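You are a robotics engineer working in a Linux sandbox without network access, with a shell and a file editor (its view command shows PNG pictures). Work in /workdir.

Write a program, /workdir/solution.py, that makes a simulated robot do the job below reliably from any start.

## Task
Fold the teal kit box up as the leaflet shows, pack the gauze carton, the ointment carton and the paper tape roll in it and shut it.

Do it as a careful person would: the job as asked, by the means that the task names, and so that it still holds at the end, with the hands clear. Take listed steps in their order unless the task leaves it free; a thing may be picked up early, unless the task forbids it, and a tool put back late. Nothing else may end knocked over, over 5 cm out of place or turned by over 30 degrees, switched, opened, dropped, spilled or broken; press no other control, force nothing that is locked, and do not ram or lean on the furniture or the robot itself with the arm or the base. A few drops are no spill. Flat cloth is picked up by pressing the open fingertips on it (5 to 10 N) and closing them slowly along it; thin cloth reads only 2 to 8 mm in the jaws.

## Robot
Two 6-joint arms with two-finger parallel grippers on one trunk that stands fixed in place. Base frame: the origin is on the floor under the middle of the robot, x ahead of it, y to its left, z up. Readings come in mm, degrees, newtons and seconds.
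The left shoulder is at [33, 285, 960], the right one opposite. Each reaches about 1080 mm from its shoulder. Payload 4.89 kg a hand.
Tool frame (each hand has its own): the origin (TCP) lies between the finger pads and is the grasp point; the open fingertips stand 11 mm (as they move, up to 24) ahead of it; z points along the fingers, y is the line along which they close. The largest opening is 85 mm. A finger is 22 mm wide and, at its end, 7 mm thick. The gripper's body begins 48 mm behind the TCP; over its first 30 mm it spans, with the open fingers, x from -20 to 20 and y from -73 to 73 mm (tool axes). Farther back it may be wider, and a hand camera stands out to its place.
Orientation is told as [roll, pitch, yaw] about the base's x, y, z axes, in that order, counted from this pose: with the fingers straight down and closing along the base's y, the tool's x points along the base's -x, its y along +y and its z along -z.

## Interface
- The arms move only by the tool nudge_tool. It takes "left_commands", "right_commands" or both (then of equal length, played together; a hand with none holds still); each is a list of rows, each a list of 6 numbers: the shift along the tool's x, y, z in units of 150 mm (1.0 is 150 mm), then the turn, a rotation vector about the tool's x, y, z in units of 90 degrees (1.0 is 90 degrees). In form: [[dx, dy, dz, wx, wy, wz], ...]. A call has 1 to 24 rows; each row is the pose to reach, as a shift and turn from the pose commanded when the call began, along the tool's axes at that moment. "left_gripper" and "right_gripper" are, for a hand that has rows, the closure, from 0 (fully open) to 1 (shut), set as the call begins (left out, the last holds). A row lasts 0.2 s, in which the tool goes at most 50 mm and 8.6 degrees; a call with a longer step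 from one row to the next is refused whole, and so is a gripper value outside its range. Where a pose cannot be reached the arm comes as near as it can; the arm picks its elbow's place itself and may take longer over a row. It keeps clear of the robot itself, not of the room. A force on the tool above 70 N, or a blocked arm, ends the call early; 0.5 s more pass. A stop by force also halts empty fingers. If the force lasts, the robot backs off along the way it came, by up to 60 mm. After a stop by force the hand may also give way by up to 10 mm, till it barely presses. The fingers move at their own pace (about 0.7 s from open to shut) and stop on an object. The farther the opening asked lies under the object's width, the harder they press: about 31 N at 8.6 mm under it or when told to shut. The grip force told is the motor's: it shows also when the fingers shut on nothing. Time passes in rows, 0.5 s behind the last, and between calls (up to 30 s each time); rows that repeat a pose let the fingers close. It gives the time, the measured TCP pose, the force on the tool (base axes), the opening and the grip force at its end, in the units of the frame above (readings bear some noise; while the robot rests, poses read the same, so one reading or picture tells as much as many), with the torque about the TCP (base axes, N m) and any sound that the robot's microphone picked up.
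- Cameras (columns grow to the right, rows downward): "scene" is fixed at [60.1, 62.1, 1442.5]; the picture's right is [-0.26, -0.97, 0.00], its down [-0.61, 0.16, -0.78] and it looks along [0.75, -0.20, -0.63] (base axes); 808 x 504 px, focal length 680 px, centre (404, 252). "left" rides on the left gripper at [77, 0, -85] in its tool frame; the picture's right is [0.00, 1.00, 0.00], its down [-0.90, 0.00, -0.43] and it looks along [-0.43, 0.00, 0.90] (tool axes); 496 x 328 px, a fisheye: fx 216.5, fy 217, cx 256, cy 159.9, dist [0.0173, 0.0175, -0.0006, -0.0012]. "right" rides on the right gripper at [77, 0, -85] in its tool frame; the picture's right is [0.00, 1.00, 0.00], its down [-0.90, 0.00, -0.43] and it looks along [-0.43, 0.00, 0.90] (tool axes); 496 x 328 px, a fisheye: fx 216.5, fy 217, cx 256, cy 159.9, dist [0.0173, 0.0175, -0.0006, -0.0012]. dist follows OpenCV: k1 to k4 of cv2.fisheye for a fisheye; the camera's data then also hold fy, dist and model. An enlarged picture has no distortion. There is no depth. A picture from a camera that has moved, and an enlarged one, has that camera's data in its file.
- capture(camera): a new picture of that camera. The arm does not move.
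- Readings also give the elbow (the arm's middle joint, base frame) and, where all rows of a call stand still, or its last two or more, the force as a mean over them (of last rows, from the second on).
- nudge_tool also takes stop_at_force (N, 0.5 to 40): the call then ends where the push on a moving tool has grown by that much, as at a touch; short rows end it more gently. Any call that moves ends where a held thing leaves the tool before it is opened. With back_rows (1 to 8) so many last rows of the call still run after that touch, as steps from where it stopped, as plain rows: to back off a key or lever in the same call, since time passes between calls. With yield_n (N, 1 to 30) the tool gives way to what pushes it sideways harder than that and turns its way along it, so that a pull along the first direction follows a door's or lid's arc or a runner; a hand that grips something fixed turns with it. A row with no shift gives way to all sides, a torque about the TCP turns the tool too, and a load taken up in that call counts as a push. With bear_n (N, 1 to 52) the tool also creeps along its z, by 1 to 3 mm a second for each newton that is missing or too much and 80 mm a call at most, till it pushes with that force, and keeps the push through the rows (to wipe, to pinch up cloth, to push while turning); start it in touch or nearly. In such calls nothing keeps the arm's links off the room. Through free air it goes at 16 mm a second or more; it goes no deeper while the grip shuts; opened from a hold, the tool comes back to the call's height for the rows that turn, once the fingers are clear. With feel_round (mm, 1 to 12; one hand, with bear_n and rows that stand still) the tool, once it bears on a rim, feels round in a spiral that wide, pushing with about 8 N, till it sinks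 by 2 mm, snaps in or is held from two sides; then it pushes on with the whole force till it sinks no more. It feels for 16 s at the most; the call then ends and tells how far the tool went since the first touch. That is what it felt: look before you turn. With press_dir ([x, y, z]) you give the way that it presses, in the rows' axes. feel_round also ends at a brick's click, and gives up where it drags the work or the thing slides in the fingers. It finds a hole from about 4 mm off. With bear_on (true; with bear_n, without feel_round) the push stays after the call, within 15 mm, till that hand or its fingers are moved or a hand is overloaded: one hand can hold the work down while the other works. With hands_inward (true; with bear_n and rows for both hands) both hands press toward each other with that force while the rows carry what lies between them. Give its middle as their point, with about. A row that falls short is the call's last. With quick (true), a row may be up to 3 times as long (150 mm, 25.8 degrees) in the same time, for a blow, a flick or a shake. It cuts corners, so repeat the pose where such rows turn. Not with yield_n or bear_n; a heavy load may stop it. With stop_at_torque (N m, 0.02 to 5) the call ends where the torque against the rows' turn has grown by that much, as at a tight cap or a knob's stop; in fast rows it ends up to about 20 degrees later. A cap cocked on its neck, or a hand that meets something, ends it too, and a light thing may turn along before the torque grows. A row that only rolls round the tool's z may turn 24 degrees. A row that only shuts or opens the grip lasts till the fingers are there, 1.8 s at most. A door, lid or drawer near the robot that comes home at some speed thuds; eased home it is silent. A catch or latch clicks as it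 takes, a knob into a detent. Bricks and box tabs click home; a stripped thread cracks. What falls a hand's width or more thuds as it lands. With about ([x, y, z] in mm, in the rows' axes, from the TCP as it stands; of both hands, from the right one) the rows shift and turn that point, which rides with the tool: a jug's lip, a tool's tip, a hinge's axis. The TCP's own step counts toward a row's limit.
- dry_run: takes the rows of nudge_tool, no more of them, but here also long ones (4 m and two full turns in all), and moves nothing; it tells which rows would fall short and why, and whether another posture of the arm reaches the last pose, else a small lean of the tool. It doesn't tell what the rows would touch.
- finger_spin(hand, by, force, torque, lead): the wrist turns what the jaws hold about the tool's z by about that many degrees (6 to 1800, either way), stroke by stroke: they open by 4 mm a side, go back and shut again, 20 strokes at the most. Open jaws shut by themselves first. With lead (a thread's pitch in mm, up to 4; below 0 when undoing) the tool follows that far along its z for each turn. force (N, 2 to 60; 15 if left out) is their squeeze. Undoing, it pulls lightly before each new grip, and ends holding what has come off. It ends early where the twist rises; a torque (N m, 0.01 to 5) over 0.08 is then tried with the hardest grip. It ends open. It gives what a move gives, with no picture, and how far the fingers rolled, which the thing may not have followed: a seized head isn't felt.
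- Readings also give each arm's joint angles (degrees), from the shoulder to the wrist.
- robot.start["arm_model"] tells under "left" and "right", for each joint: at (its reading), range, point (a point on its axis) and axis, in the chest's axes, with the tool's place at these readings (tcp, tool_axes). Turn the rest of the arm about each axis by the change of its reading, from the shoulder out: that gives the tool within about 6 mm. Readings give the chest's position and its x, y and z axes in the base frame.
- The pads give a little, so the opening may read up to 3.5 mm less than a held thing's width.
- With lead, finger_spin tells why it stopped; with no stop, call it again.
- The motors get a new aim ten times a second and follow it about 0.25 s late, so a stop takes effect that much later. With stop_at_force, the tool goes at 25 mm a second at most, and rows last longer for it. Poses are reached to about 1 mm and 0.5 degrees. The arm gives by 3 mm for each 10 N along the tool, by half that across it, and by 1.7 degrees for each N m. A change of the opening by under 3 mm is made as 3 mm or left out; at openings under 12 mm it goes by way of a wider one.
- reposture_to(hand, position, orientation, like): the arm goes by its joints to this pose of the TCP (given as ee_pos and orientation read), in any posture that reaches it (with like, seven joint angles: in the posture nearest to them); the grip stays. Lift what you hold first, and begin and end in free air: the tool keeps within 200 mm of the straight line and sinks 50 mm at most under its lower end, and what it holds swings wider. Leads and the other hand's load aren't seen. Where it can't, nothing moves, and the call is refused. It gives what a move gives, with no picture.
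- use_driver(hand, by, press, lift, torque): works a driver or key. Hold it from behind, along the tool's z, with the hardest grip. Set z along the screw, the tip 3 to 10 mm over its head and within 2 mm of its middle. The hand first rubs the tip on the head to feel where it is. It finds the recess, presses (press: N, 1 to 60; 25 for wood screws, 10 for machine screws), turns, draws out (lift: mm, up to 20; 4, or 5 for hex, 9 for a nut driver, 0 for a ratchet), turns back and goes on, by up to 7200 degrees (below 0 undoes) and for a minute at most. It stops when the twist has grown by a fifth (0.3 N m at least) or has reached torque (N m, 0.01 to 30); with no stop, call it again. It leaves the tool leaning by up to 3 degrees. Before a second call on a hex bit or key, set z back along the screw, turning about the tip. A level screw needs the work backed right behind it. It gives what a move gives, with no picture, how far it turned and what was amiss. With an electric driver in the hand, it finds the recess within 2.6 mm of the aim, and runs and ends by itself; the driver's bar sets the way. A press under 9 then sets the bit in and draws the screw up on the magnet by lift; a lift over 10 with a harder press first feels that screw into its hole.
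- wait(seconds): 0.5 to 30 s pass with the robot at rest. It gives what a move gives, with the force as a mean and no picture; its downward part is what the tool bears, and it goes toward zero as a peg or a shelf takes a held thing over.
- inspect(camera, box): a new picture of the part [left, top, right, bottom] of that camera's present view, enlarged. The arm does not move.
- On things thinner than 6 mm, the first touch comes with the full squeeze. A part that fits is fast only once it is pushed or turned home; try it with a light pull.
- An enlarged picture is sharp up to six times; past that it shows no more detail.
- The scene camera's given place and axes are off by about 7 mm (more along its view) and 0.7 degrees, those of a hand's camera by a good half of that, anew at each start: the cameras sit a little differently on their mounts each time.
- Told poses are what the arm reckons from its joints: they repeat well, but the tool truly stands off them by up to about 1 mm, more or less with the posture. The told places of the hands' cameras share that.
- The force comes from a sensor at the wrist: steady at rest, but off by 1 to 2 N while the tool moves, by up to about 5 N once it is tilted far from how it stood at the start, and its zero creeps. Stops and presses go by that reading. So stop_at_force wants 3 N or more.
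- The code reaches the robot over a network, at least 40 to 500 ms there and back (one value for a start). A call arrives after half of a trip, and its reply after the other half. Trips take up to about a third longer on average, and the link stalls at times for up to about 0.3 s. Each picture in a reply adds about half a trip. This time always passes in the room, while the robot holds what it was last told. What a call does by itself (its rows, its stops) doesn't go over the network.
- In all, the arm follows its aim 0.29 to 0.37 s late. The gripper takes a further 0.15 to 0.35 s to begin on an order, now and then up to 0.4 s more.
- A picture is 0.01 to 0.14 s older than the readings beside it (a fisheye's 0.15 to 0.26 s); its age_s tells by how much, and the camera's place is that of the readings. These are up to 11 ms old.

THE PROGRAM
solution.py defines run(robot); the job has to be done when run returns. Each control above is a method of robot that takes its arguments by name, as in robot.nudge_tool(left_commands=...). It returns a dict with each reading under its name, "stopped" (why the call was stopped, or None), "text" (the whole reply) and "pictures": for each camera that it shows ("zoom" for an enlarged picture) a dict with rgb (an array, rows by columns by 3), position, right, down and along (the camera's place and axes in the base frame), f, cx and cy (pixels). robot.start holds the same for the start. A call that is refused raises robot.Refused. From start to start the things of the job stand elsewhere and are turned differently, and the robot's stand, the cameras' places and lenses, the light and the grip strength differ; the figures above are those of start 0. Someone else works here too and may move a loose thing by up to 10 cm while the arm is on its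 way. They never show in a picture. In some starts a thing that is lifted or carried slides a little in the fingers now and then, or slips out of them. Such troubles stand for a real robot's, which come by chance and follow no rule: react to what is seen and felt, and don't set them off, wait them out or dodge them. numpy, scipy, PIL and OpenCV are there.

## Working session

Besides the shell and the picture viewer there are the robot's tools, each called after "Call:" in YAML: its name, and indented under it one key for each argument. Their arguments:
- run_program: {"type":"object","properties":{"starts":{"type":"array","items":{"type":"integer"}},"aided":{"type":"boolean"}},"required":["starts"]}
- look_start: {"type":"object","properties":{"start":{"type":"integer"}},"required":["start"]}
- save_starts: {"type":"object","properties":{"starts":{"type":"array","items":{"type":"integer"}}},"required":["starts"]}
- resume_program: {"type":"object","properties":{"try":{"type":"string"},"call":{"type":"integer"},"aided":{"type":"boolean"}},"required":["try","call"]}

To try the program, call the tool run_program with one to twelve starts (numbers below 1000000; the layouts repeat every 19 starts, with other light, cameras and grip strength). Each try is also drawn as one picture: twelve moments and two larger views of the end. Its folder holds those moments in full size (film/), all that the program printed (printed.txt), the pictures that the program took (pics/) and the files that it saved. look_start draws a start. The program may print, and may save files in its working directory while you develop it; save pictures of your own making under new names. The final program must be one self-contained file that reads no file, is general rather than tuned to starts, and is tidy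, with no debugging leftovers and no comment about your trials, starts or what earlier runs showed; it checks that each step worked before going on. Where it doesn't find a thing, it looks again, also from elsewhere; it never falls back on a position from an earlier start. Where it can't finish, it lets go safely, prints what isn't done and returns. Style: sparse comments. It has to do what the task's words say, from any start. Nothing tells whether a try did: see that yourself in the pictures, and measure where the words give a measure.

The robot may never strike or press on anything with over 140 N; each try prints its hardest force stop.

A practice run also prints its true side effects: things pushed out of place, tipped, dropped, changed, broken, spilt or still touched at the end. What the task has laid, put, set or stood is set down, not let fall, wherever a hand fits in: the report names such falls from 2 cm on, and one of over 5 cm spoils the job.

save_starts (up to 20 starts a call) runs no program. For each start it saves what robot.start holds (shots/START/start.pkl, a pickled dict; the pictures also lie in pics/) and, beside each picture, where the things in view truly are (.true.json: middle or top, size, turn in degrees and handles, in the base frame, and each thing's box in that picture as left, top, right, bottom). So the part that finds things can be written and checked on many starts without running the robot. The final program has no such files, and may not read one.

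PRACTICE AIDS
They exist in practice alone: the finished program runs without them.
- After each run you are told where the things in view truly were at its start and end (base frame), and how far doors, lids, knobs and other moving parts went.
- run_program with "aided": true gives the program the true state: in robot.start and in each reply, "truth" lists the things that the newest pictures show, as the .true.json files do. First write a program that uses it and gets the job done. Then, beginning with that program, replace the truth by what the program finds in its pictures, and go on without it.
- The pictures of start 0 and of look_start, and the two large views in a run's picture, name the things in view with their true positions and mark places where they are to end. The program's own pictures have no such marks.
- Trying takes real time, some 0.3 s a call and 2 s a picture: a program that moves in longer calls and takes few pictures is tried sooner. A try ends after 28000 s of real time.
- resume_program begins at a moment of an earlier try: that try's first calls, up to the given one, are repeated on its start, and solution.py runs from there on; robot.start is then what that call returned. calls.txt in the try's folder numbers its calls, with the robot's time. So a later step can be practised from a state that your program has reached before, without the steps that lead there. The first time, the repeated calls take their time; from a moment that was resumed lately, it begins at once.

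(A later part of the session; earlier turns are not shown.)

```bash
cd /workdir && cat sol/p6_ways.py
```

```text
# ---------------------------------------------------------------- choosing among ways to do a move

NEVER = 1e3


def strain(room, comfort):
    return np.where(room < 0, NEVER, 10 * np.clip(1 - room / comfort, 0, 1) ** 2)


class Ways:
    """Ways for one hand to do a move. Make turns a choice into the stages of a path, in the work's axes;
    the last entry of a choice is its cost. The gripper keeps off the blocks; its pads may meet the touched.
    In so many last poses, the work rides along."""

    def __init__(self, make, choices, blocks=(), touched=(), opening=0.0, load=(), riding=0):
        self.make, self.opening, self.load, self.blocks = make, opening, load, list(blocks)
        paths = np.array([np.concatenate(make(*choice[:-1])) for choice in choices])
        grip = np.array([*gripper_balls(opening), *load])
        balls = carried(paths[:, :paths.shape[1] - riding], grip)
        costs = (np.array([choice[-1] for choice in choices], float)
                 + strain(clearance(balls, grip[:, 3], blocks).min(1), 6) / 2
                 + strain(clearance(balls[..., PADS:, :], grip[PADS:, 3], touched).min(1), 10) / 2)
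        good = np.flatnonzero(costs < NEVER / 2)
        self.choices, self.costs = [choices[k][:-1] for k in good], costs[good]
        ends = np.cumsum([len(stage) for stage in make(*choices[0][:-1])]) - 1
        self.paths = paths[good][:, np.union1d(ends, np.linspace(0, ends[-1], 7).round().astype(int))]

    def shun(self, choices):
        self.costs = self.costs + [4 * choices.count(choice) for choice in self.choices]

    def rated(self, hand, T, walls, keep):
        """The best of them for this hand: their costs, their choices, and the arm's balls on the way."""
        poses = in_room(T, self.paths)
        q = joints(hand, poses)
        slack = np.minimum(q - JOINT_LOW, JOINT_HIGH - q).min((1, 2), initial=NEVER)
        costs = self.costs + strain(slack, 20) + NEVER * (np.abs(np.diff(q[..., 5])) > 150).any(1)
        tall = [b for b in moved_blocks(T, self.blocks) if b[0][2, 3] > T[2, 3] + 70]
        left, good = [k for k in np.argsort(costs) if costs[k] < NEVER], []
        while left and len(good) < keep / 2:
            batch, left = left[:keep], left[keep:]
            arm = Posture(hand, poses[batch], self.opening, self.load)
            costs[batch] += (strain(arm.own_room().min(1), 40) + strain(arm.room(walls).min(1), 25)
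                             + strain(arm.room(tall, arm.gripper).min(1), 25))
            good += [k for k in batch if costs[k] < NEVER]
        good.sort(key=costs.__getitem__)
        arm = Posture(hand, poses[good], self.opening, self.load)
        return costs[good], [self.choices[k] for k in good], arm.balls[:, :, PADS - 2:], arm.shy_radii[PADS - 2:]


def choose(T, walls, worker, helper=None, hands=HANDS, keep=80):
    """The cost of the easiest way to do a move, the working hand, and the choices for it and the helping hand."""
    best = (NEVER, None, None, None)
    for hand in hands:
        costs, choices, balls, radii = worker.rated(hand, T, walls, keep)
        if not choices or costs[0] >= best[0]:
            continue
        if helper is None:
            idle = Posture(OTHER[hand], rest_pose(OTHER[hand], walls), WIDEST)
            other_costs, other_choices = np.zeros(1), [None]
            others, other_radii = idle.balls[None, None], idle.shy_radii + 12
        else:
            other_costs, other_choices, others, other_radii = helper.rated(OTHER[hand], T, walls, 3 * keep)
        for cost, choice, arm in zip(costs, choices, balls):
            count = np.searchsorted(other_costs, best[0] - cost - 0.3)
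            if count == 0:
                break
            gaps = np.full(count, 500.0)
            for pose in arm:
                near = np.flatnonzero(gaps > 0)
                gaps[near] = np.minimum(gaps[near], ball_gaps(pose, radii, others[near], other_radii).min(1))
            totals = cost + other_costs[:count] + strain(gaps - 4, 30)
            if totals.min() < best[0]:
                best = (totals.min(), hand, choice, other_choices[totals.argmin()])
    return best


# ---------------------------------------------------------------- the moves, in box axes

EDGE = 46.0  # where the table's edge runs under the box
TABLE_TOP = [block(np.eye(4), (-600, -900, -30), (EDGE, 900, 0))]
WALL_TOP = 50.8
PRELOAD = 5.0  # a finger that is sent this far into the card presses with about 15 N
FINGER = grid((-11, 11), (-7, 7), np.arange(-30, 0.1))  # the edges of the shut fingers, from the middle of their tip
SPINS = range(0, 360, 30)


def tilt(spin, lean_x=0.0, lean_y=0.0):
    """Fingers down, the camera to -x at spin 0; the wrist leans toward +x and +y."""
    return rot([-lean_y, lean_x, 0]) @ rot(spin * Z) @ DOWN


def tool(point, R, anchor=(0, 0, 24)):
    return frame(R, np.asarray(point, float) - R @ anchor)


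def standing(point, R):
    """Shut fingers that stand on a level face at this point."""
    return tool(np.asarray(point, float) - (FINGER @ R[2]).min() * Z, R)


def touching(name, angles, R, spot):
    """Shut fingers that touch a panel's outer face, their tip behind this spot of it."""
    F = panel_frame(name, angles)
    points = FINGER @ R.T @ F[:3, :3]
    reach = points[PANELS[name].holds(points + spot), 2].max()
    return tool(apply(F, spot - (SKIN + reach) * Z), R)


def raised(pose, height):
    return frame(pose[:3, :3], [*pose[:2, 3], height])


def swept(angles, name, last):
    """All panels as obstacles, one of them on its way to this angle."""
    still = [n for n in NAMES if n not in family(name)]
    moving = [b for a in span(angles[name], last, 30) for b in card(angles | {name: a}, family(name))]
    return card(angles, still) + moving


def beside(angles, name):
    """The table and the panels that stay still while this one is folded."""
    return TABLE_TOP + card(angles, [n for n in NAMES if n not in family(name) + [PANELS[name].parent]])


def leans(most, step=10):
    steps = np.arange(-most, most + 1, step)
    return [(x, y) for x in steps for y in steps if np.hypot(x, y) <= most + 1]


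def press_ways(spots, blocks, most=30, strokes=(np.eye(4),)):
    """A shut finger comes down on one of the spots (x, y, z, cost), and may drag the card by these motions.
    Stages: above, touching, dragging."""
    def make(x, y, z, spin, lean_x, lean_y):
        pose = standing((x, y, z), tilt(spin, lean_x, lean_y))
        return [raised(pose, 115)], [pose], [stroke @ pose for stroke in strokes]

    choices = [(x, y, z, spin, *lean, cost + np.hypot(*lean) / 20)
               for x, y, z, cost in spots for spin in SPINS for lean in leans(most, most / 2)]
    return Ways(make, choices, higher_than(spots[0][2] + 6, blocks), TABLE_TOP, riding=len(strokes))


def look_ways(target, distance, most=30):
    """The hand's camera gets the target into the clear part of its picture."""
    focus = np.array([77, 0, -85]) + distance * unit(np.array([-0.1, 0, 1]))

    def make(spin, lean_x, lean_y):
        return [[tool(target, tilt(spin, lean_x, lean_y), focus)]]

    return Ways(make, [(spin, *lean, np.hypot(*lean) / 20) for spin in SPINS for lean in leans(most, most / 2)])


def on_card(*spots):
    return [(x, y, 2 * SKIN, cost) for x, y, cost in spots]


def flip_ways(angles, name, bend, y):
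    """A finger takes a side or a wing from below and folds it over. Stages: above, in, up, back, out."""
    panel = PANELS[name]
    out = panel.out
    flat = angles[name] < 45
    first = angles[name] - 18 if not flat else -12 if out[0] > 0 else np.degrees(np.arcsin(29 / panel.length))
    spot = panel.corners[0] * X + (panel.length - 12) * out + y * Y

    def make(spin, lean, sideways):
        def at(angle):
            R = rot(out[0] * (lean - np.interp(angle, (75, 165), (0, 25))) * Y) @ tilt(spin, 0, sideways)
            return touching(name, angles | {name: angle}, R, spot)

        start, back = at(first), [at(a) for a in span(bend - 10, 55, 20)]
        outside = shifted(start, (38 if flat else 8) * out)
        return ([raised(outside, 115)], [outside], [start], [at(a) for a in span(first, bend, 12)[1:]], back,
                [raised(back[-1], 115)])

    usual = 45 if out[0] > 0 else 35
    choices = [(spin, lean, sideways, abs(wrap(spin, 180)) / 25 + abs(lean - usual) / 5 + abs(sideways) / 20)
               for spin in SPINS for lean in (usual - 8, usual, usual + 8) for sideways in (-30, -15, 0, 15, 30)]
    return Ways(make, choices, beside(angles, name))


def seesaw_ways(angles, name, bend, y):
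    """Both open fingertips rock the blank over the table's edge, so that its far side rises.
    Stages: above, down on the card, tilted, flat again, out."""
    pivot, anchor = EDGE * X, (0, 0, tip_lead(WIDEST))

    def make(spin, sideways):
        R = tilt(spin, 0, sideways)
        corner = 11 * np.sin(np.radians(abs(sideways)))

        def rocked(angle, depth):
            on = tool((EDGE - 13, y, 2 * SKIN + corner), R, anchor)
            return shifted(frame(rot(angle * Y), pivot) @ frame(p=-pivot) @ on, -depth * Z)

        return ([rocked(0, -90)], [rocked(0, -25), rocked(0, 3)],
                [rocked(7, 3), rocked(14, 3)], [rocked(7, 4), rocked(-2, 8)], [rocked(0, -20), rocked(0, -100)])

    choices = [(spin, sideways, abs(sideways) / 8) for spin in (90, 270) for sideways in (-20, -10, 0, 10, 20)]
    tall = [b for b in swept(angles, name, bend) if b[0][2, 3] > 8]
    return Ways(make, choices, tall, opening=WIDEST)


def ear_ways(angles, name, bend):
    """An upright finger sweeps an ear round into the tray. That tilts the side outward, so on its way out
    the finger presses the ear down. Stages as for a side."""
    panel = PANELS[name]
    x, y = np.sign(panel.corners[0, :2])

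    def make(spin, lean_x, lean_y):
        R = tilt(spin, lean_x, lean_y)

        def at(angle):
            return touching(name, angles | {name: angle}, R, np.array([102 * x, 108 * y, 0]))

        first = angles[name] - 25
        start, back = at(first), [at(a) for a in span(bend - 10, 60, 20)]
        on_top = tool((62 * x, 68.5 * y, 45.5 + 9 * abs(R[0, 2])), R)
        return ([raised(start, 115)], [start], [start], [at(a) for a in span(first, bend, 15)[1:]], back,
                [raised(back[-1], 95), raised(on_top, 95), shifted(on_top, 8 * Z), *[on_top] * 4, raised(on_top, 115)])

    choices = [(spin, *lean, np.hypot(*lean) / 12) for spin in SPINS for lean in leans(20)]
    return Ways(make, choices, beside(angles, name), card(angles, [panel.parent]))


def lift_ways(angles, name, bend):
    """A finger that lies nearly level lifts a wall or the flap by its overhanging end. Stages as for a side."""
    panel = PANELS[name]
    spot = np.array([64, 284, 0]) if name == 'flap' else np.array([76, 74 * panel.out[1], 0]) + 26 * panel.out

    def make(spin, lean, sideways):
        def at(angle):
            return touching(name, angles | {name: angle}, rot(sideways * Z) @ tilt(spin, lean), spot)

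        start, back = at(min(angles[name], 60) - 16), [at(a) for a in span(bend - 10, 10, 20)]
        outside, off = shifted(start, 60 * X), shifted(back[-1], 70 * X)
        return ([raised(outside, 115)], [outside], [start], [at(a) for a in span(angles[name] - 10, bend, 12)], back,
                [off, raised(off, 115)])

    beside_wing, spins = name == 'back', range(0, 360, 90 if name == 'front' else 180)
    choices = [(spin, lean, turn, (spin != 180) + abs(lean - 64) / 5 + abs(turn) / 8)
               for spin in spins for lean in (52, 60, 68, 76) for turn in (-24, -12, 0, 12, 24)
               if not beside_wing or (lean >= 60 and turn <= 0)]
    return Ways(make, choices, beside(angles, name))


def lower_ways(angles):
    """A finger lays the raised lid flat again. Stages: above, down."""
    def make(spin, lean_x, lean_y):
        way = [standing(apply(panel_frame('lid', {'back': a}), (0, 220, SKIN)), tilt(spin, lean_x, lean_y))
               for a in np.linspace(angles['back'] + angles['lid'] + 15, 0, 8)]
        return [shifted(way[0], 40 * Z)], way

    choices = [(spin, *lean, np.hypot(*lean) / 20) for spin in SPINS for lean in leans(30, 15) if lean[1] <= 0]
    return Ways(make, choices, card(angles, ['near side', 'far side']))


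def top_ways(angles):
    """A shut finger pushes the front wall up and bends its upper part over the ears. Stages as for a side."""
    front, top, inner = (angles[name] for name in family('front'))
    states = [(a, top, inner) for a in np.linspace(front - 14, 90, 6)]
    states += [(90, a, a / 8) for a in range(12, 97, 12) if a > top] + [(90, 97, 25)]

    def make(spin, lean_x, lean_y):
        def at(state):
            spot = np.interp(sum(state), (45, 90), (-152, -161)) * Y
            return touching('inner', dict(zip(family('front'), state)), tilt(spin, lean_x, lean_y), spot)

        start, back = at(states[0]), [at(state) for state in ((90, 80, 10), (75, 60, 10), (45, 50, 5))]
        outside = shifted(start, -35 * Y)
        return [raised(outside, 115)], [outside], [start], [at(s) for s in states[1:]], back, [raised(back[-1], 115)]

    choices = [(spin, lean_x, lean_y, abs(lean_x) / 8 + abs(lean_y + 20) / 10)
               for spin in SPINS for lean_x in (-20, -10, 0, 10, 20) for lean_y in (-30, -20, -10)]
    return Ways(make, choices, beside(angles, 'front'))


ROLL_OPENING = 40.0
# Opening, y and height while the inner wall goes down. A fingertip that has to slide down a slope would curl.
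# The pinch rises with the wall as its tabs ride over the base, and then draws them down into their slots.
ROLL_ARC = ((40, -57.5, 42), (40, -58.5, 39), (36, -60.5, 33), (31, -63, 27), (27, -64.5, 19), (27, -64, 6),
            (18, -67.5, 9.5), (0, -70.5, 12), (0, -72, 13), (0, -70.5, 4))


def roll_ways(angles):
    """The half open gripper takes the bent wall between its fingers. One sets it upright and backs it, the other
    brings the inner wall down. Stages: above, upright, down, out."""
    def make(spin, lean_x):
        def at(y, z, lean=0.0, off=0):
            return tool((0, y, z + 11 * np.sin(np.radians(abs(lean_x)))), rot(lean * X) @ tilt(spin, lean_x),
                        (0, off if spin == 0 else -off, tip_lead(ROLL_OPENING)))

        upright = [PANELS['front'].bent(a - 90) @ at(-77, 42, np.clip(a - 42, 0, 24), -ROLL_OPENING / 2)
                   for a in np.linspace(min(angles['front'], 60), 90, 6)]
        outside = shifted(upright[0], -40 * upright[0][:3, 2])
        down = [at(y, z) for _, y, z in ROLL_ARC]
        return [raised(outside, 130)], [outside, *upright], down, [at(-69, 7), at(-69, 90)]

    choices = [(spin, lean, abs(lean) / 4) for spin in (0, 180) for lean in (-20, -10, 0, 10, 20)]
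    return Ways(make, choices, beside(angles, 'front'), opening=ROLL_OPENING)


FRONT_FINGER = grid((-11, 11), (0,), np.arange(-30, 0.1, 2))
FRONT_FINGER = np.vstack([FRONT_FINGER + d * Y for d in (-3.5, 3.5)])


def shut_ways(angles):
    """From the near side, one finger of the open gripper swings the lid over, while the other comes to lie
    behind the back wall and keeps it upright. Stages: above, in, up, over, flap in, down, home, out."""
    def make(spin, lean, turn):
        side = 1 if spin == 180 else -1
        tip = np.array([0, 46 * side, tip_lead(WIDEST)])

        def at(wall, lid, x, roll, behind=None):
            R = rot(-roll * X) @ rot(turn * Z) @ tilt(spin, lean)
            F = panel_frame('lid', {'back': wall, 'lid': lid})
            pusher, backer = ((FRONT_FINGER - d * tip * Y) @ R.T + x * X for d in (0, 2))
            point = apply(F, [x, 122, -SKIN - (pusher[pusher[:, 0] < 88.6] @ F[:3, 2]).max()])
            along = 80
            if behind is not None:
                along = (75.4 + behind - backer[backer[:, 0] < 92, 1].min() - point[1]) / F[1, 1]
            return tool(point + along * F[:3, 1], R, tip)

        def rising(total):
            x, roll = np.interp(total, (20, 70), (74, 70)), np.interp(total, (0, 90), (20, 45))
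            return at(0.62 * total, 0.38 * total, x, roll)

        def lowering(lid, behind=0):
            return at(90, lid, 70, min(45, 105 - lid), behind)

        start = at(-3, 0, 74, 20)
        outside = shifted(start, 60 * X)
        return ([raised(outside, 115)], [outside, start], [rising(t) for t in range(0, 121, 8)],
                [rising(128), rising(136), lowering(52, 4), lowering(56, 1), lowering(62)],
                [lowering(a) for a in (61, 60, 66, 72, 78)], [lowering(a) for a in range(80, 93, 2)],
                [shifted(lowering(92), 70 * Z)])

    choices = [(spin, lean, turn, (spin == 0) + abs(lean - 60) / 2 + abs(turn) / 2)
               for spin in (0, 180) for lean in (55, 60, 65) for turn in (0,)]
    return Ways(make, choices, TABLE_TOP + card(angles, ['near side']), opening=WIDEST)


def guide_ways(angles):
    """A shut finger holds the tray by the top of its front wall and guides the flap in behind it.
    Stages: above, holding, leaning back, upright again, out."""
    def make(x, spin, lean_x):
        def at(lean, y=-63, up=0):
            R = rot(lean * X) @ tilt(spin, lean_x)
            height = WALL_TOP + (75.4 + y) * np.tan(np.radians(lean)) + 7 * np.sin(np.radians(abs(lean_x)))
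            return tool((x, y, height + up), R, (-11, 0, 24))

        return ([at(5, up=60)], [at(5)], [at(15), at(30), at(40)], [at(20), at(5)], [at(5, -72, 6), at(5, -110, 60)])

    choices = [(x, 90, lean, abs(x) / 10 + abs(lean) / 3) for x in (-20, 0) for lean in (-20, -10, 0, 10)]
    raised_lid = [b for total in (90, 104)
                  for b in card(angles | {'back': 0.62 * total, 'lid': 0.38 * total}, family('lid'))]
    return Ways(make, choices, raised_lid)


def carry_ways(motions):
    """The gripper takes the tray by its front wall and slides it by these motions. Stages: above, down, along."""
    def make(spin, lean):
        pose = standing((0, -70.5, 15), tilt(spin, lean))
        return [raised(pose, 115)], [pose], [motion @ pose for motion in motions]

    return Ways(make, [(spin, lean, abs(lean) / 6) for spin in (0, 180) for lean in (-30, -15, 0, 15, 30)], opening=35)


def push_ways(distance):
    """A finger pushes the shut box onto the table. Stages: above, down, along, off."""
    def make(spin, lean):
        R = tilt(spin, lean)
        pose = shifted(standing((93, 0, 14), R), -(FINGER @ R[0]).min() * X)
        outside = shifted(pose, 15 * X)
        return [raised(outside, 115)], [outside], [shifted(pose, -distance * X)], [shifted(outside, -distance * X)]

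    return Ways(make, [(spin, lean, abs(lean - 10) / 10) for spin in (0, 90, 180, 270) for lean in (5, 15, 30)])


def pull_ways(name, shift):
    """A finger reaches out along x for an item's top and drags it by this shift; the farther it gets, the less
    the item tips. Stages: above, touching, along."""
    _, width, height = SIZES[name]

    def make(share, spin, lean_x, lean_y):
        pose = standing((share * width, 0, height), tilt(spin, lean_x, lean_y))
        return [shifted(pose, 70 * Z - 50 * X)], [pose], [shifted(pose, shift)]

    choices = [(share, spin, x, y, np.hypot(x, y) / 20 + 100 * (0.3 - share) ** 2)
               for share in (0.3, 0.15, 0, -0.15, -0.3) for spin in SPINS
               for x in (0, -15, -30, -45, -60, -70) for y in (-15, 0, 15)]
    return Ways(make, choices, [block(np.eye(4), (-600, -600, -30), (600, 600, 0))])


class Grasp:
    """How an item is held: across its width or its length, the fingers leaning about the line they close along."""

    def __init__(self, name, turn, lean):
        length, width, self.height = SIZES[name]
        self.name, self.turn, self.lean = name, turn, lean
        self.width = length if turn else width
        lead = tip_lead(self.width)
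        sin, cos = np.sin(np.radians(abs(lean))), np.cos(np.radians(lean))
        self.tool = tool((0, 0, 3 + 7 * cos + 11 * sin), tilt(0, lean), (0, 0, lead - 7))
        balls = item_balls(name)
        self.load = np.c_[apply(np.linalg.inv(frame(rot(turn * Z)) @ self.tool), balls[:, :3]), balls[:, 3]]

    def ways(self, places, blocks, opening, load=()):
        """To the item at one of the places (x, y, z, yaw, cost), in the item's own axes.
        Stages: a pose that has it in view, down, up."""
        def make(x, y, z, yaw):
            pose = frame(rot((yaw + self.turn) * Z), (x, y, z)) @ self.tool
            above = shifted(pose, (75 - z) * Z)
            return ([above if len(load) else shifted(pose, 35 * Z - 70 * pose[:3, 2])],
                    [shifted(pose, 40 * Z), shifted(pose, 20 * Z), pose], [above])

        return Ways(make, places, blocks, opening=opening, load=load)

    def taking(self, blocks):
        """The jaws must not shut on a wall. They turn a carton that lies askew between them, which takes room."""
        opening, balls = WIDEST if self.name != TAPE else 75.0, item_balls(self.name)
        pads = np.vstack([gripper_balls(width)[:PADS] for width in span(self.width, opening, 12)])

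        def cost(yaw, half):
            if clearance(carried(frame(rot((yaw + half + self.turn) * Z)) @ self.tool, pads), pads[:, 3], blocks) < 0:
                return NEVER
            cramped = clearance(apply(frame(rot(yaw * Z)), balls[:, :3]), balls[:, 3], blocks) < 3
            return 0 if self.name == TAPE or yaw == 0 else abs(yaw) / 3 * (1 + 2 * cramped)

        askew = {GAUZE: (0, -12, 12), OINTMENT: (0, -15, 15, -30, 30, -42, 42), TAPE: range(0, 180, 20)}[self.name]
        return self.ways([(0, 0, 0, yaw + half, cost(yaw, half)) for yaw in askew for half in (0, 180)], blocks, opening)

    def putting(self, places, blocks):
        return self.ways(places, blocks, self.width + 8, self.load)


def grasps(name):
    return [Grasp(name, turn, lean) for lean in (0, -15, 15, -30, 30, -42, 42, -52, 52)
            for turn in ((0, 90) if name == GAUZE else (0,))]
```

```bash
cd /workdir && cat sol/p7_bench.py; cat drop.txt; cat ld.py; cat mk.py; cat fin.py
```

```text
# ---------------------------------------------------------------- knowing where things are

TYPICAL_HEIGHT = 740.0  # of a table; a first guess only
TABLE_DEPTH = 550.0


class Bench:
    """The table with the box and the items on it, as last seen."""

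    def __init__(self, robot):
        self.rig = Rig(robot)
        self.box = self.table = self.ends = self.leaflet = None
        self.items = {}
        self.doubts = (), ()  # hinges that a move may have changed, and guesses at how they stand
        self.chosen, self.shunned = [], []

    def survey(self):
        rig = self.rig
        views = list(rig.first_view.values())
        self.find_blank(views)
        self.find_room(views)
        for hand in HANDS:
            rig.grip(hand, 0)
        for hand in HANDS:
            self.park([OTHER[hand]])
            views += self.look_round(hand, apply(self.box.T, 55 * Y), (400, 400, 400, 260))
        self.park(HANDS)
        views += [rig.look('scene'), rig.look('scene', self.box.corners()) or rig.look('scene')]
        self.box = fit_box(self.box, views, cameras=rig.errors, height=20)[0]
        self.find_room(views)
        self.feel_height()
        self.box = fit_box(self.box, views, reaches=(3, 2, 1.5), cameras=rig.errors)[0]
        self.find_room(views)

    def find_blank(self, views):
        for _ in range(2):
            for view in views:
                middle = teal_patch(view, TYPICAL_HEIGHT)
                if middle is None:
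                    continue
                for error in self.rig.errors.values():
                    error[:] = 0
                box = search_box(Box(frame(p=middle)), views, 110, range(0, 360, 8))
                self.box = fit_box(box, views, reaches=(20, 12, 8, 5, 3, 2), cameras=self.rig.errors, height=20)[0]
                found, total = support(self.box, views, reach=4)
                if found > max(80, 0.5 * total):
                    return
            self.rig.move({h: shifted(self.rig.target[h], 80 * Z) for h in HANDS}, step=25, rest=2)
            views[:] = [self.rig.look(camera) for camera in self.rig.errors]
        raise Failed('the flat box was not found')

    def find_room(self, views):
        self.table = find_edge(self.box, views)
        if self.box.T[:3, 0] @ self.table[:3, 0] < 0:
            self.box = self.box.mirrored()
        self.leaflet = find_leaflet(self.table, views)
        for name in SIZES:
            self.items[name] = find_item(name, views, self.table, *self.raster())
        things = [pose[:3, 3] + [[-20], [20]] * self.table[:3, 1] for pose in self.seen().values()]
        self.ends = find_ends(self.table, views, np.vstack([self.box.corners(), *things]))

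    def raster(self):
        return np.arange(-TABLE_DEPTH - 20, 60, 3.0), np.arange(-640, 640, 3.0)

    def seen(self):
        return {name: pose for name, pose in self.items.items() if pose is not None}

    def lying_on(self, *panels):
        inverse = np.linalg.inv(self.box.T)
        return [name for name, pose in self.seen().items()
                if any(PANELS[p].holds((inverse @ pose)[:3, 3]) for p in panels)]

    def update(self, T, angles=None):
        """Notes the box's new pose and angles; what lies on it goes along."""
        for name in self.lying_on(*FLOORS):
            self.items[name] = T @ np.linalg.inv(self.box.T) @ self.items[name]
        self.box = Box(T, self.box.angles | (angles or {}))

    def walls(self, margin=0.0, but=None):
        """What the arms keep away from, other than the table's top and the box."""
        T, end = self.table, self.ends[1]
        return [block(T, (-900, -2000, -700), (margin - TABLE_DEPTH, 2000, 1500)),
                block(T, (-900, -2000, 230 - margin), (margin - TABLE_DEPTH + 70, 2000, 380 + margin)),
                block(T, (-900, end - margin / 2, -700), (1500, end + 300, 1500)),
                block(self.leaflet, (0, -LEAFLET[1] / 2 - 8, -40), (LEAFLET[0] + 5, LEAFLET[1] / 2 + 8, 9 + margin))
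                ] + [item_block(name, pose, -10) for name, pose in self.seen().items() if name != but]

    def obstacles(self, margin=0.0):
        top = block(self.table, (-TABLE_DEPTH, self.ends[0] - 100, -60), (0, self.ends[1], margin))
        return self.walls(margin) + [top] + moved_blocks(self.box.T, card(self.box.angles))

    def park(self, hands):
        """Takes hands to rest, where there is a free way."""
        for hand in hands:
            for blocks in (self.obstacles(margin=40), self.obstacles()):
                with contextlib.suppress(NoWay):
                    self.rig.travel({hand: rest_pose(hand, blocks)}, blocks)
                    break

    def look_round(self, hand, target, distances):
        """Pictures of a place from poses that differ as much as they can."""
        rig, poses, views = self.rig, [self.rig.target[hand]], []
        for distance in distances:
            ways = look_ways(target, distance)
            costs, choices, _, _ = ways.rated(hand, np.eye(4), self.obstacles(margin=40), 300)
            easy = [ways.make(*choice)[0][0] for cost, choice in zip(costs, choices) if cost < costs[0] + 6]
            easy = [pose for pose in easy if abs(joints(hand, pose)[5]) < 120]
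            if easy:
                poses.append(max(easy, key=lambda P: min(gap(P, Q)[1] + 100 * np.linalg.norm(P[:3, 2] - Q[:3, 2])
                                                         for Q in poses[-2:])))
        for pose in sorted(poses[1:], key=lambda P: joints(hand, P)[5]):
            try:
                rig.travel({hand: pose}, self.obstacles(margin=40))
            except NoWay:
                continue
            views.append(rig.look(hand))
        return views

    def plan(self, worker, helper=None):
        """Chooses hands and ways, if possible others than have led to trouble. Gives each hand's ways and choice."""
        for ways in filter(None, (worker, helper)):
            ways.shun(self.shunned)
        _, hand, *choices = choose(self.box.T, self.walls(), worker, helper)
        if hand is None:
            raise NoWay('the arms cannot reach that')
        return [(h, ways, choice) for h, ways, choice in zip((hand, OTHER[hand]), (worker, helper), choices) if ways]

    def stages(self, part):
        _, ways, choice = part
        return [in_room(self.box.T, stage) for stage in ways.make(*choice)]

    def approach(self, worker, helper=None):
        """Brings the hands over the box for a move and looks again from there. Gives each hand and its stages."""
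        parts = self.plan(worker, helper)
        self.chosen = [choice for _, _, choice in parts]
        for _ in range(2):
            self.rig.travel({part[0]: self.stages(part)[0][0] for part in parts}, self.obstacles(),
                            {hand: ways.opening for hand, ways, _ in parts})
            arrived = dict(self.rig.target)
            self.confirm()
            if all(max(gap(arrived[h], self.rig.target[h])) < 1 for h in HANDS):
                break
        else:
            self.rig.travel({part[0]: self.stages(part)[0][0] for part in parts}, self.obstacles())
        return [value for part in parts for value in (part[0], self.stages(part))]

    def confirm(self):
        before = self.box.T
        self.locate()
        distance, angle = gap(before, self.box.T)
        if distance > 12 or angle > 4:
            raise Failed('the box has moved')

    def pictures(self, points):
        views = [self.rig.look(camera, points) for camera in self.rig.errors]
        return [view for view in views if view]

    def locate(self, thorough=False):
        """Looks where the box is and how the hinges in doubt stand."""
        hinges, guesses = self.doubts
        for attempt in range(1 if thorough else 0, 3):
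            views = self.better_pictures(apply(self.box.T, 40 * Y)) if attempt else self.pictures(self.box.corners())
            box = fit_box(self.box, views, reaches=(10, 6, 3))[0]
            if attempt:
                found = search_box(self.box, views, 130, range(-42, 43, 6))
                found = fit_box(found, views, reaches=(20, 12, 8, 5, 3))[0]
                box = max(box, found, key=lambda tried: support(tried, views)[0])
            box = likeliest(box, views, guesses)
            bent = {name: 2 for name, angle in box.angles.items() if abs(angle) > 3}
            fitted, spread = fit_box(box, views, bent | dict.fromkeys(hinges, 5), reaches=(5, 3, 2, 1.5))
            found, total = support(fitted, views)
            self.report(Box(fitted.T, box.angles | {name: fitted.angles[name] for name in hinges}), spread[:3], hinges, found, total, attempt)
            if found > max(40, (0.55 if attempt else 0.7) * total) and spread[:3].max() < 0.8:
                self.update(fitted.T, box.angles | {name: fitted.angles[name] for name in hinges})
                self.doubts = (), ()
                return
        raise Failed('the box was not found again')

    def sight(self, name):
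        """Looks where an item is: near its last place first, then all over the table."""
        last = self.items[name]
        for attempt in range(2 if last is None else 0, 4):
            if attempt < 2:
                around = last[:3, 3] + grid(*[span(-130, 130, 65)] * 2, [0])
                views = self.better_pictures(last[:3, 3]) if attempt else self.pictures(around)
                found = find_item(name, views, frame(p=last[:3, 3]), *[np.arange(-170, 170, 3.0)] * 2)
            else:
                views = self.better_pictures(apply(self.table, (-200, self.ends[attempt % 2] * 0.6, 0)))
                found = find_item(name, views, self.table, *self.raster())
            if found is not None:
                if last is not None:
                    period = {GAUZE: 90, OINTMENT: 180, TAPE: 1e-3}[name]
                    turn = wrap(heading(found[:3, 0]) - heading(last[:3, 0]), period)
                    found = frame(rot(turn * Z) @ last[:3, :3], found[:3, 3])
                self.items[name] = found
                self.report_item(name)
                return
        raise Failed(f'the {name} was not found')

    def report_item(self, *_):
        pass

    def report(self, *_):
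        pass

    def better_pictures(self, target):
        """From higher up and other sides, with the arms out of the scene camera's way."""
        rig, views = self.rig, []
        for hand in HANDS:
            self.park([OTHER[hand]])
            views += self.look_round(hand, target, (340, 300))
        self.park(HANDS)
        return views + [rig.look('scene')]

    def feel_height(self):
        """Touches the box's base to learn the table's height."""
        rig = self.rig
        (part,) = self.plan(press_ways(on_card((0, 0, 0), (-30, 0, 1)), [], most=10))
        hand, (above, touch, _) = part[0], self.stages(part)
        rig.travel({hand: above[0]}, self.obstacles())
        rig.move({hand: shifted(touch[0], 14 * Z)}, step=20, rest=2)
        if not rig.move({hand: shifted(touch[0], -14 * Z)}, step=1.5, stop_at_force=6):
            raise Failed('the finger did not meet the box')
        rise = rig.pose(hand)[2, 3] - 0.3 - touch[0][2, 3]
        rig.move({hand: above[0]}, step=20, rest=2)
        self.box = self.box.moved(rise * Z)

    def press(self, poses, force=15.0):
        """Sets shut fingers down at these poses, and corrects their depth till they bear about that force."""
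        rig = self.rig
        rig.move({h: shifted(pose, 12 * Z) for h, pose in poses.items()}, step=20, rest=3)
        idle = {h: rig.force(h)[2] for h in poses}
        depths = dict.fromkeys(poses, PRELOAD * force / 15)
        for _ in range(6):
            rig.move({h: shifted(pose, -depths[h] * Z) for h, pose in poses.items()}, step=5, rest=3, most=force + 25)
            missing = {h: force - (rig.force(h)[2] - idle[h]) for h in poses}
            if max(map(abs, missing.values())) < 3.5:
                return depths
            depths = {h: depths[h] + np.clip(0.35 * missing[h], -3, 3.5) for h in poses}
        raise Failed('a finger does not bear on the box as it should')

    def lift_off(self, hands, height=115.0):
        rig = self.rig
        level = self.table[2, 3] + height
        rig.move({h: shifted(rig.target[h], max(level - rig.target[h][2, 3], 0) * Z) for h in hands}, step=15, rest=2)
        rig.trail = []
mv=j.rig.move; todo=dict(DROPS); cur=[None]; si=j.shift_item
def s(name,*a): cur[0]=name[0]; return si(name,*a)
j.shift_item=s
def g(paths,*a,**k):
    for h in paths:
        if len(j.rig.load[h]) and k.get('step')==25 and todo.get(cur[0]) and len(paths[h])>1:
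            x,y,yaw=todo[cur[0]].pop(0); P=paths[h][-1]; L=np.linalg.inv(j.box.T); mid=apply(P,np.array(j.rig.load[h])[:,:3]).mean(0)
            goal=apply(j.box.T,(x,y,apply(L,mid)[2])); G=frame(rot(yaw*Z),goal)@frame(p=-mid)@P
            todo2=todo[cur[0]]; todo[cur[0]]=[]; j.rig.travel({h:G},j.obstacles(),step=25); todo[cur[0]]=todo2
            for c in (0.0,1-j.rig.opening[h]/85): j.rig.note(robot.nudge_tool(**{h+'_commands':[[0]*6]*5,h+'_gripper':float(c)}))
            log('   DROPPED at',x,y,yaw); raise Slipped('injected')
    return mv(paths,*a,**k)
j.rig.move=g
for n in SIZES: j.put_in(n)
j.close();;j.let_go()
import sys,glob,re
for f in sorted(glob.glob(f'runs/{sys.argv[1]}_*/log.txt')):
    for l in open(f):
        if re.match(r' \d+ see ',l) and not re.search(r' 0\.[0-6]\d/|=',l): continue
        if 'holds' in l and len(sys.argv)<3: continue
        print(l.rstrip()[:150])
import sys,glob,pickle
# mk.py ["stmt;;stmt" [RUN CALL]]  -> solution.py with dev hooks
s=''.join(open(p).read() for p in sorted(glob.glob('sol/p[1-8]*.py')))+open('sol/d_hooks.py').read()
s+=f"\nCODE={(sys.argv[1].replace(';;',chr(10)) if len(sys.argv)>1 else '')!r}\n"
if len(sys.argv)>2:
    S=pickle.load(open(sorted(glob.glob(f'runs/{sys.argv[2]}*/states.pkl'))[0],'rb')); s+=f'STATE={S[int(sys.argv[3])]!r}\nFIRST={sys.argv[3]}\n'
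else: s+='STATE=None\nFIRST=0\n'
open('solution.py','w').write(s)
import glob,re
# the final program: the sources without the dev stubs
s=''.join(open(p).read() for p in sorted(glob.glob('sol/p[1-8]*.py')))
s=re.sub(r'    def (report|report_item|note_trouble)\(.*\n        pass\n\n','',s)
s=re.sub(r' *self\.(report|report_item|note_trouble)\(.*\n','',s)
assert 'report' not in s and 'pickle' not in s
open('solution.py','w').write(s.rstrip()+'\n'); compile(s,'solution.py','exec')
```

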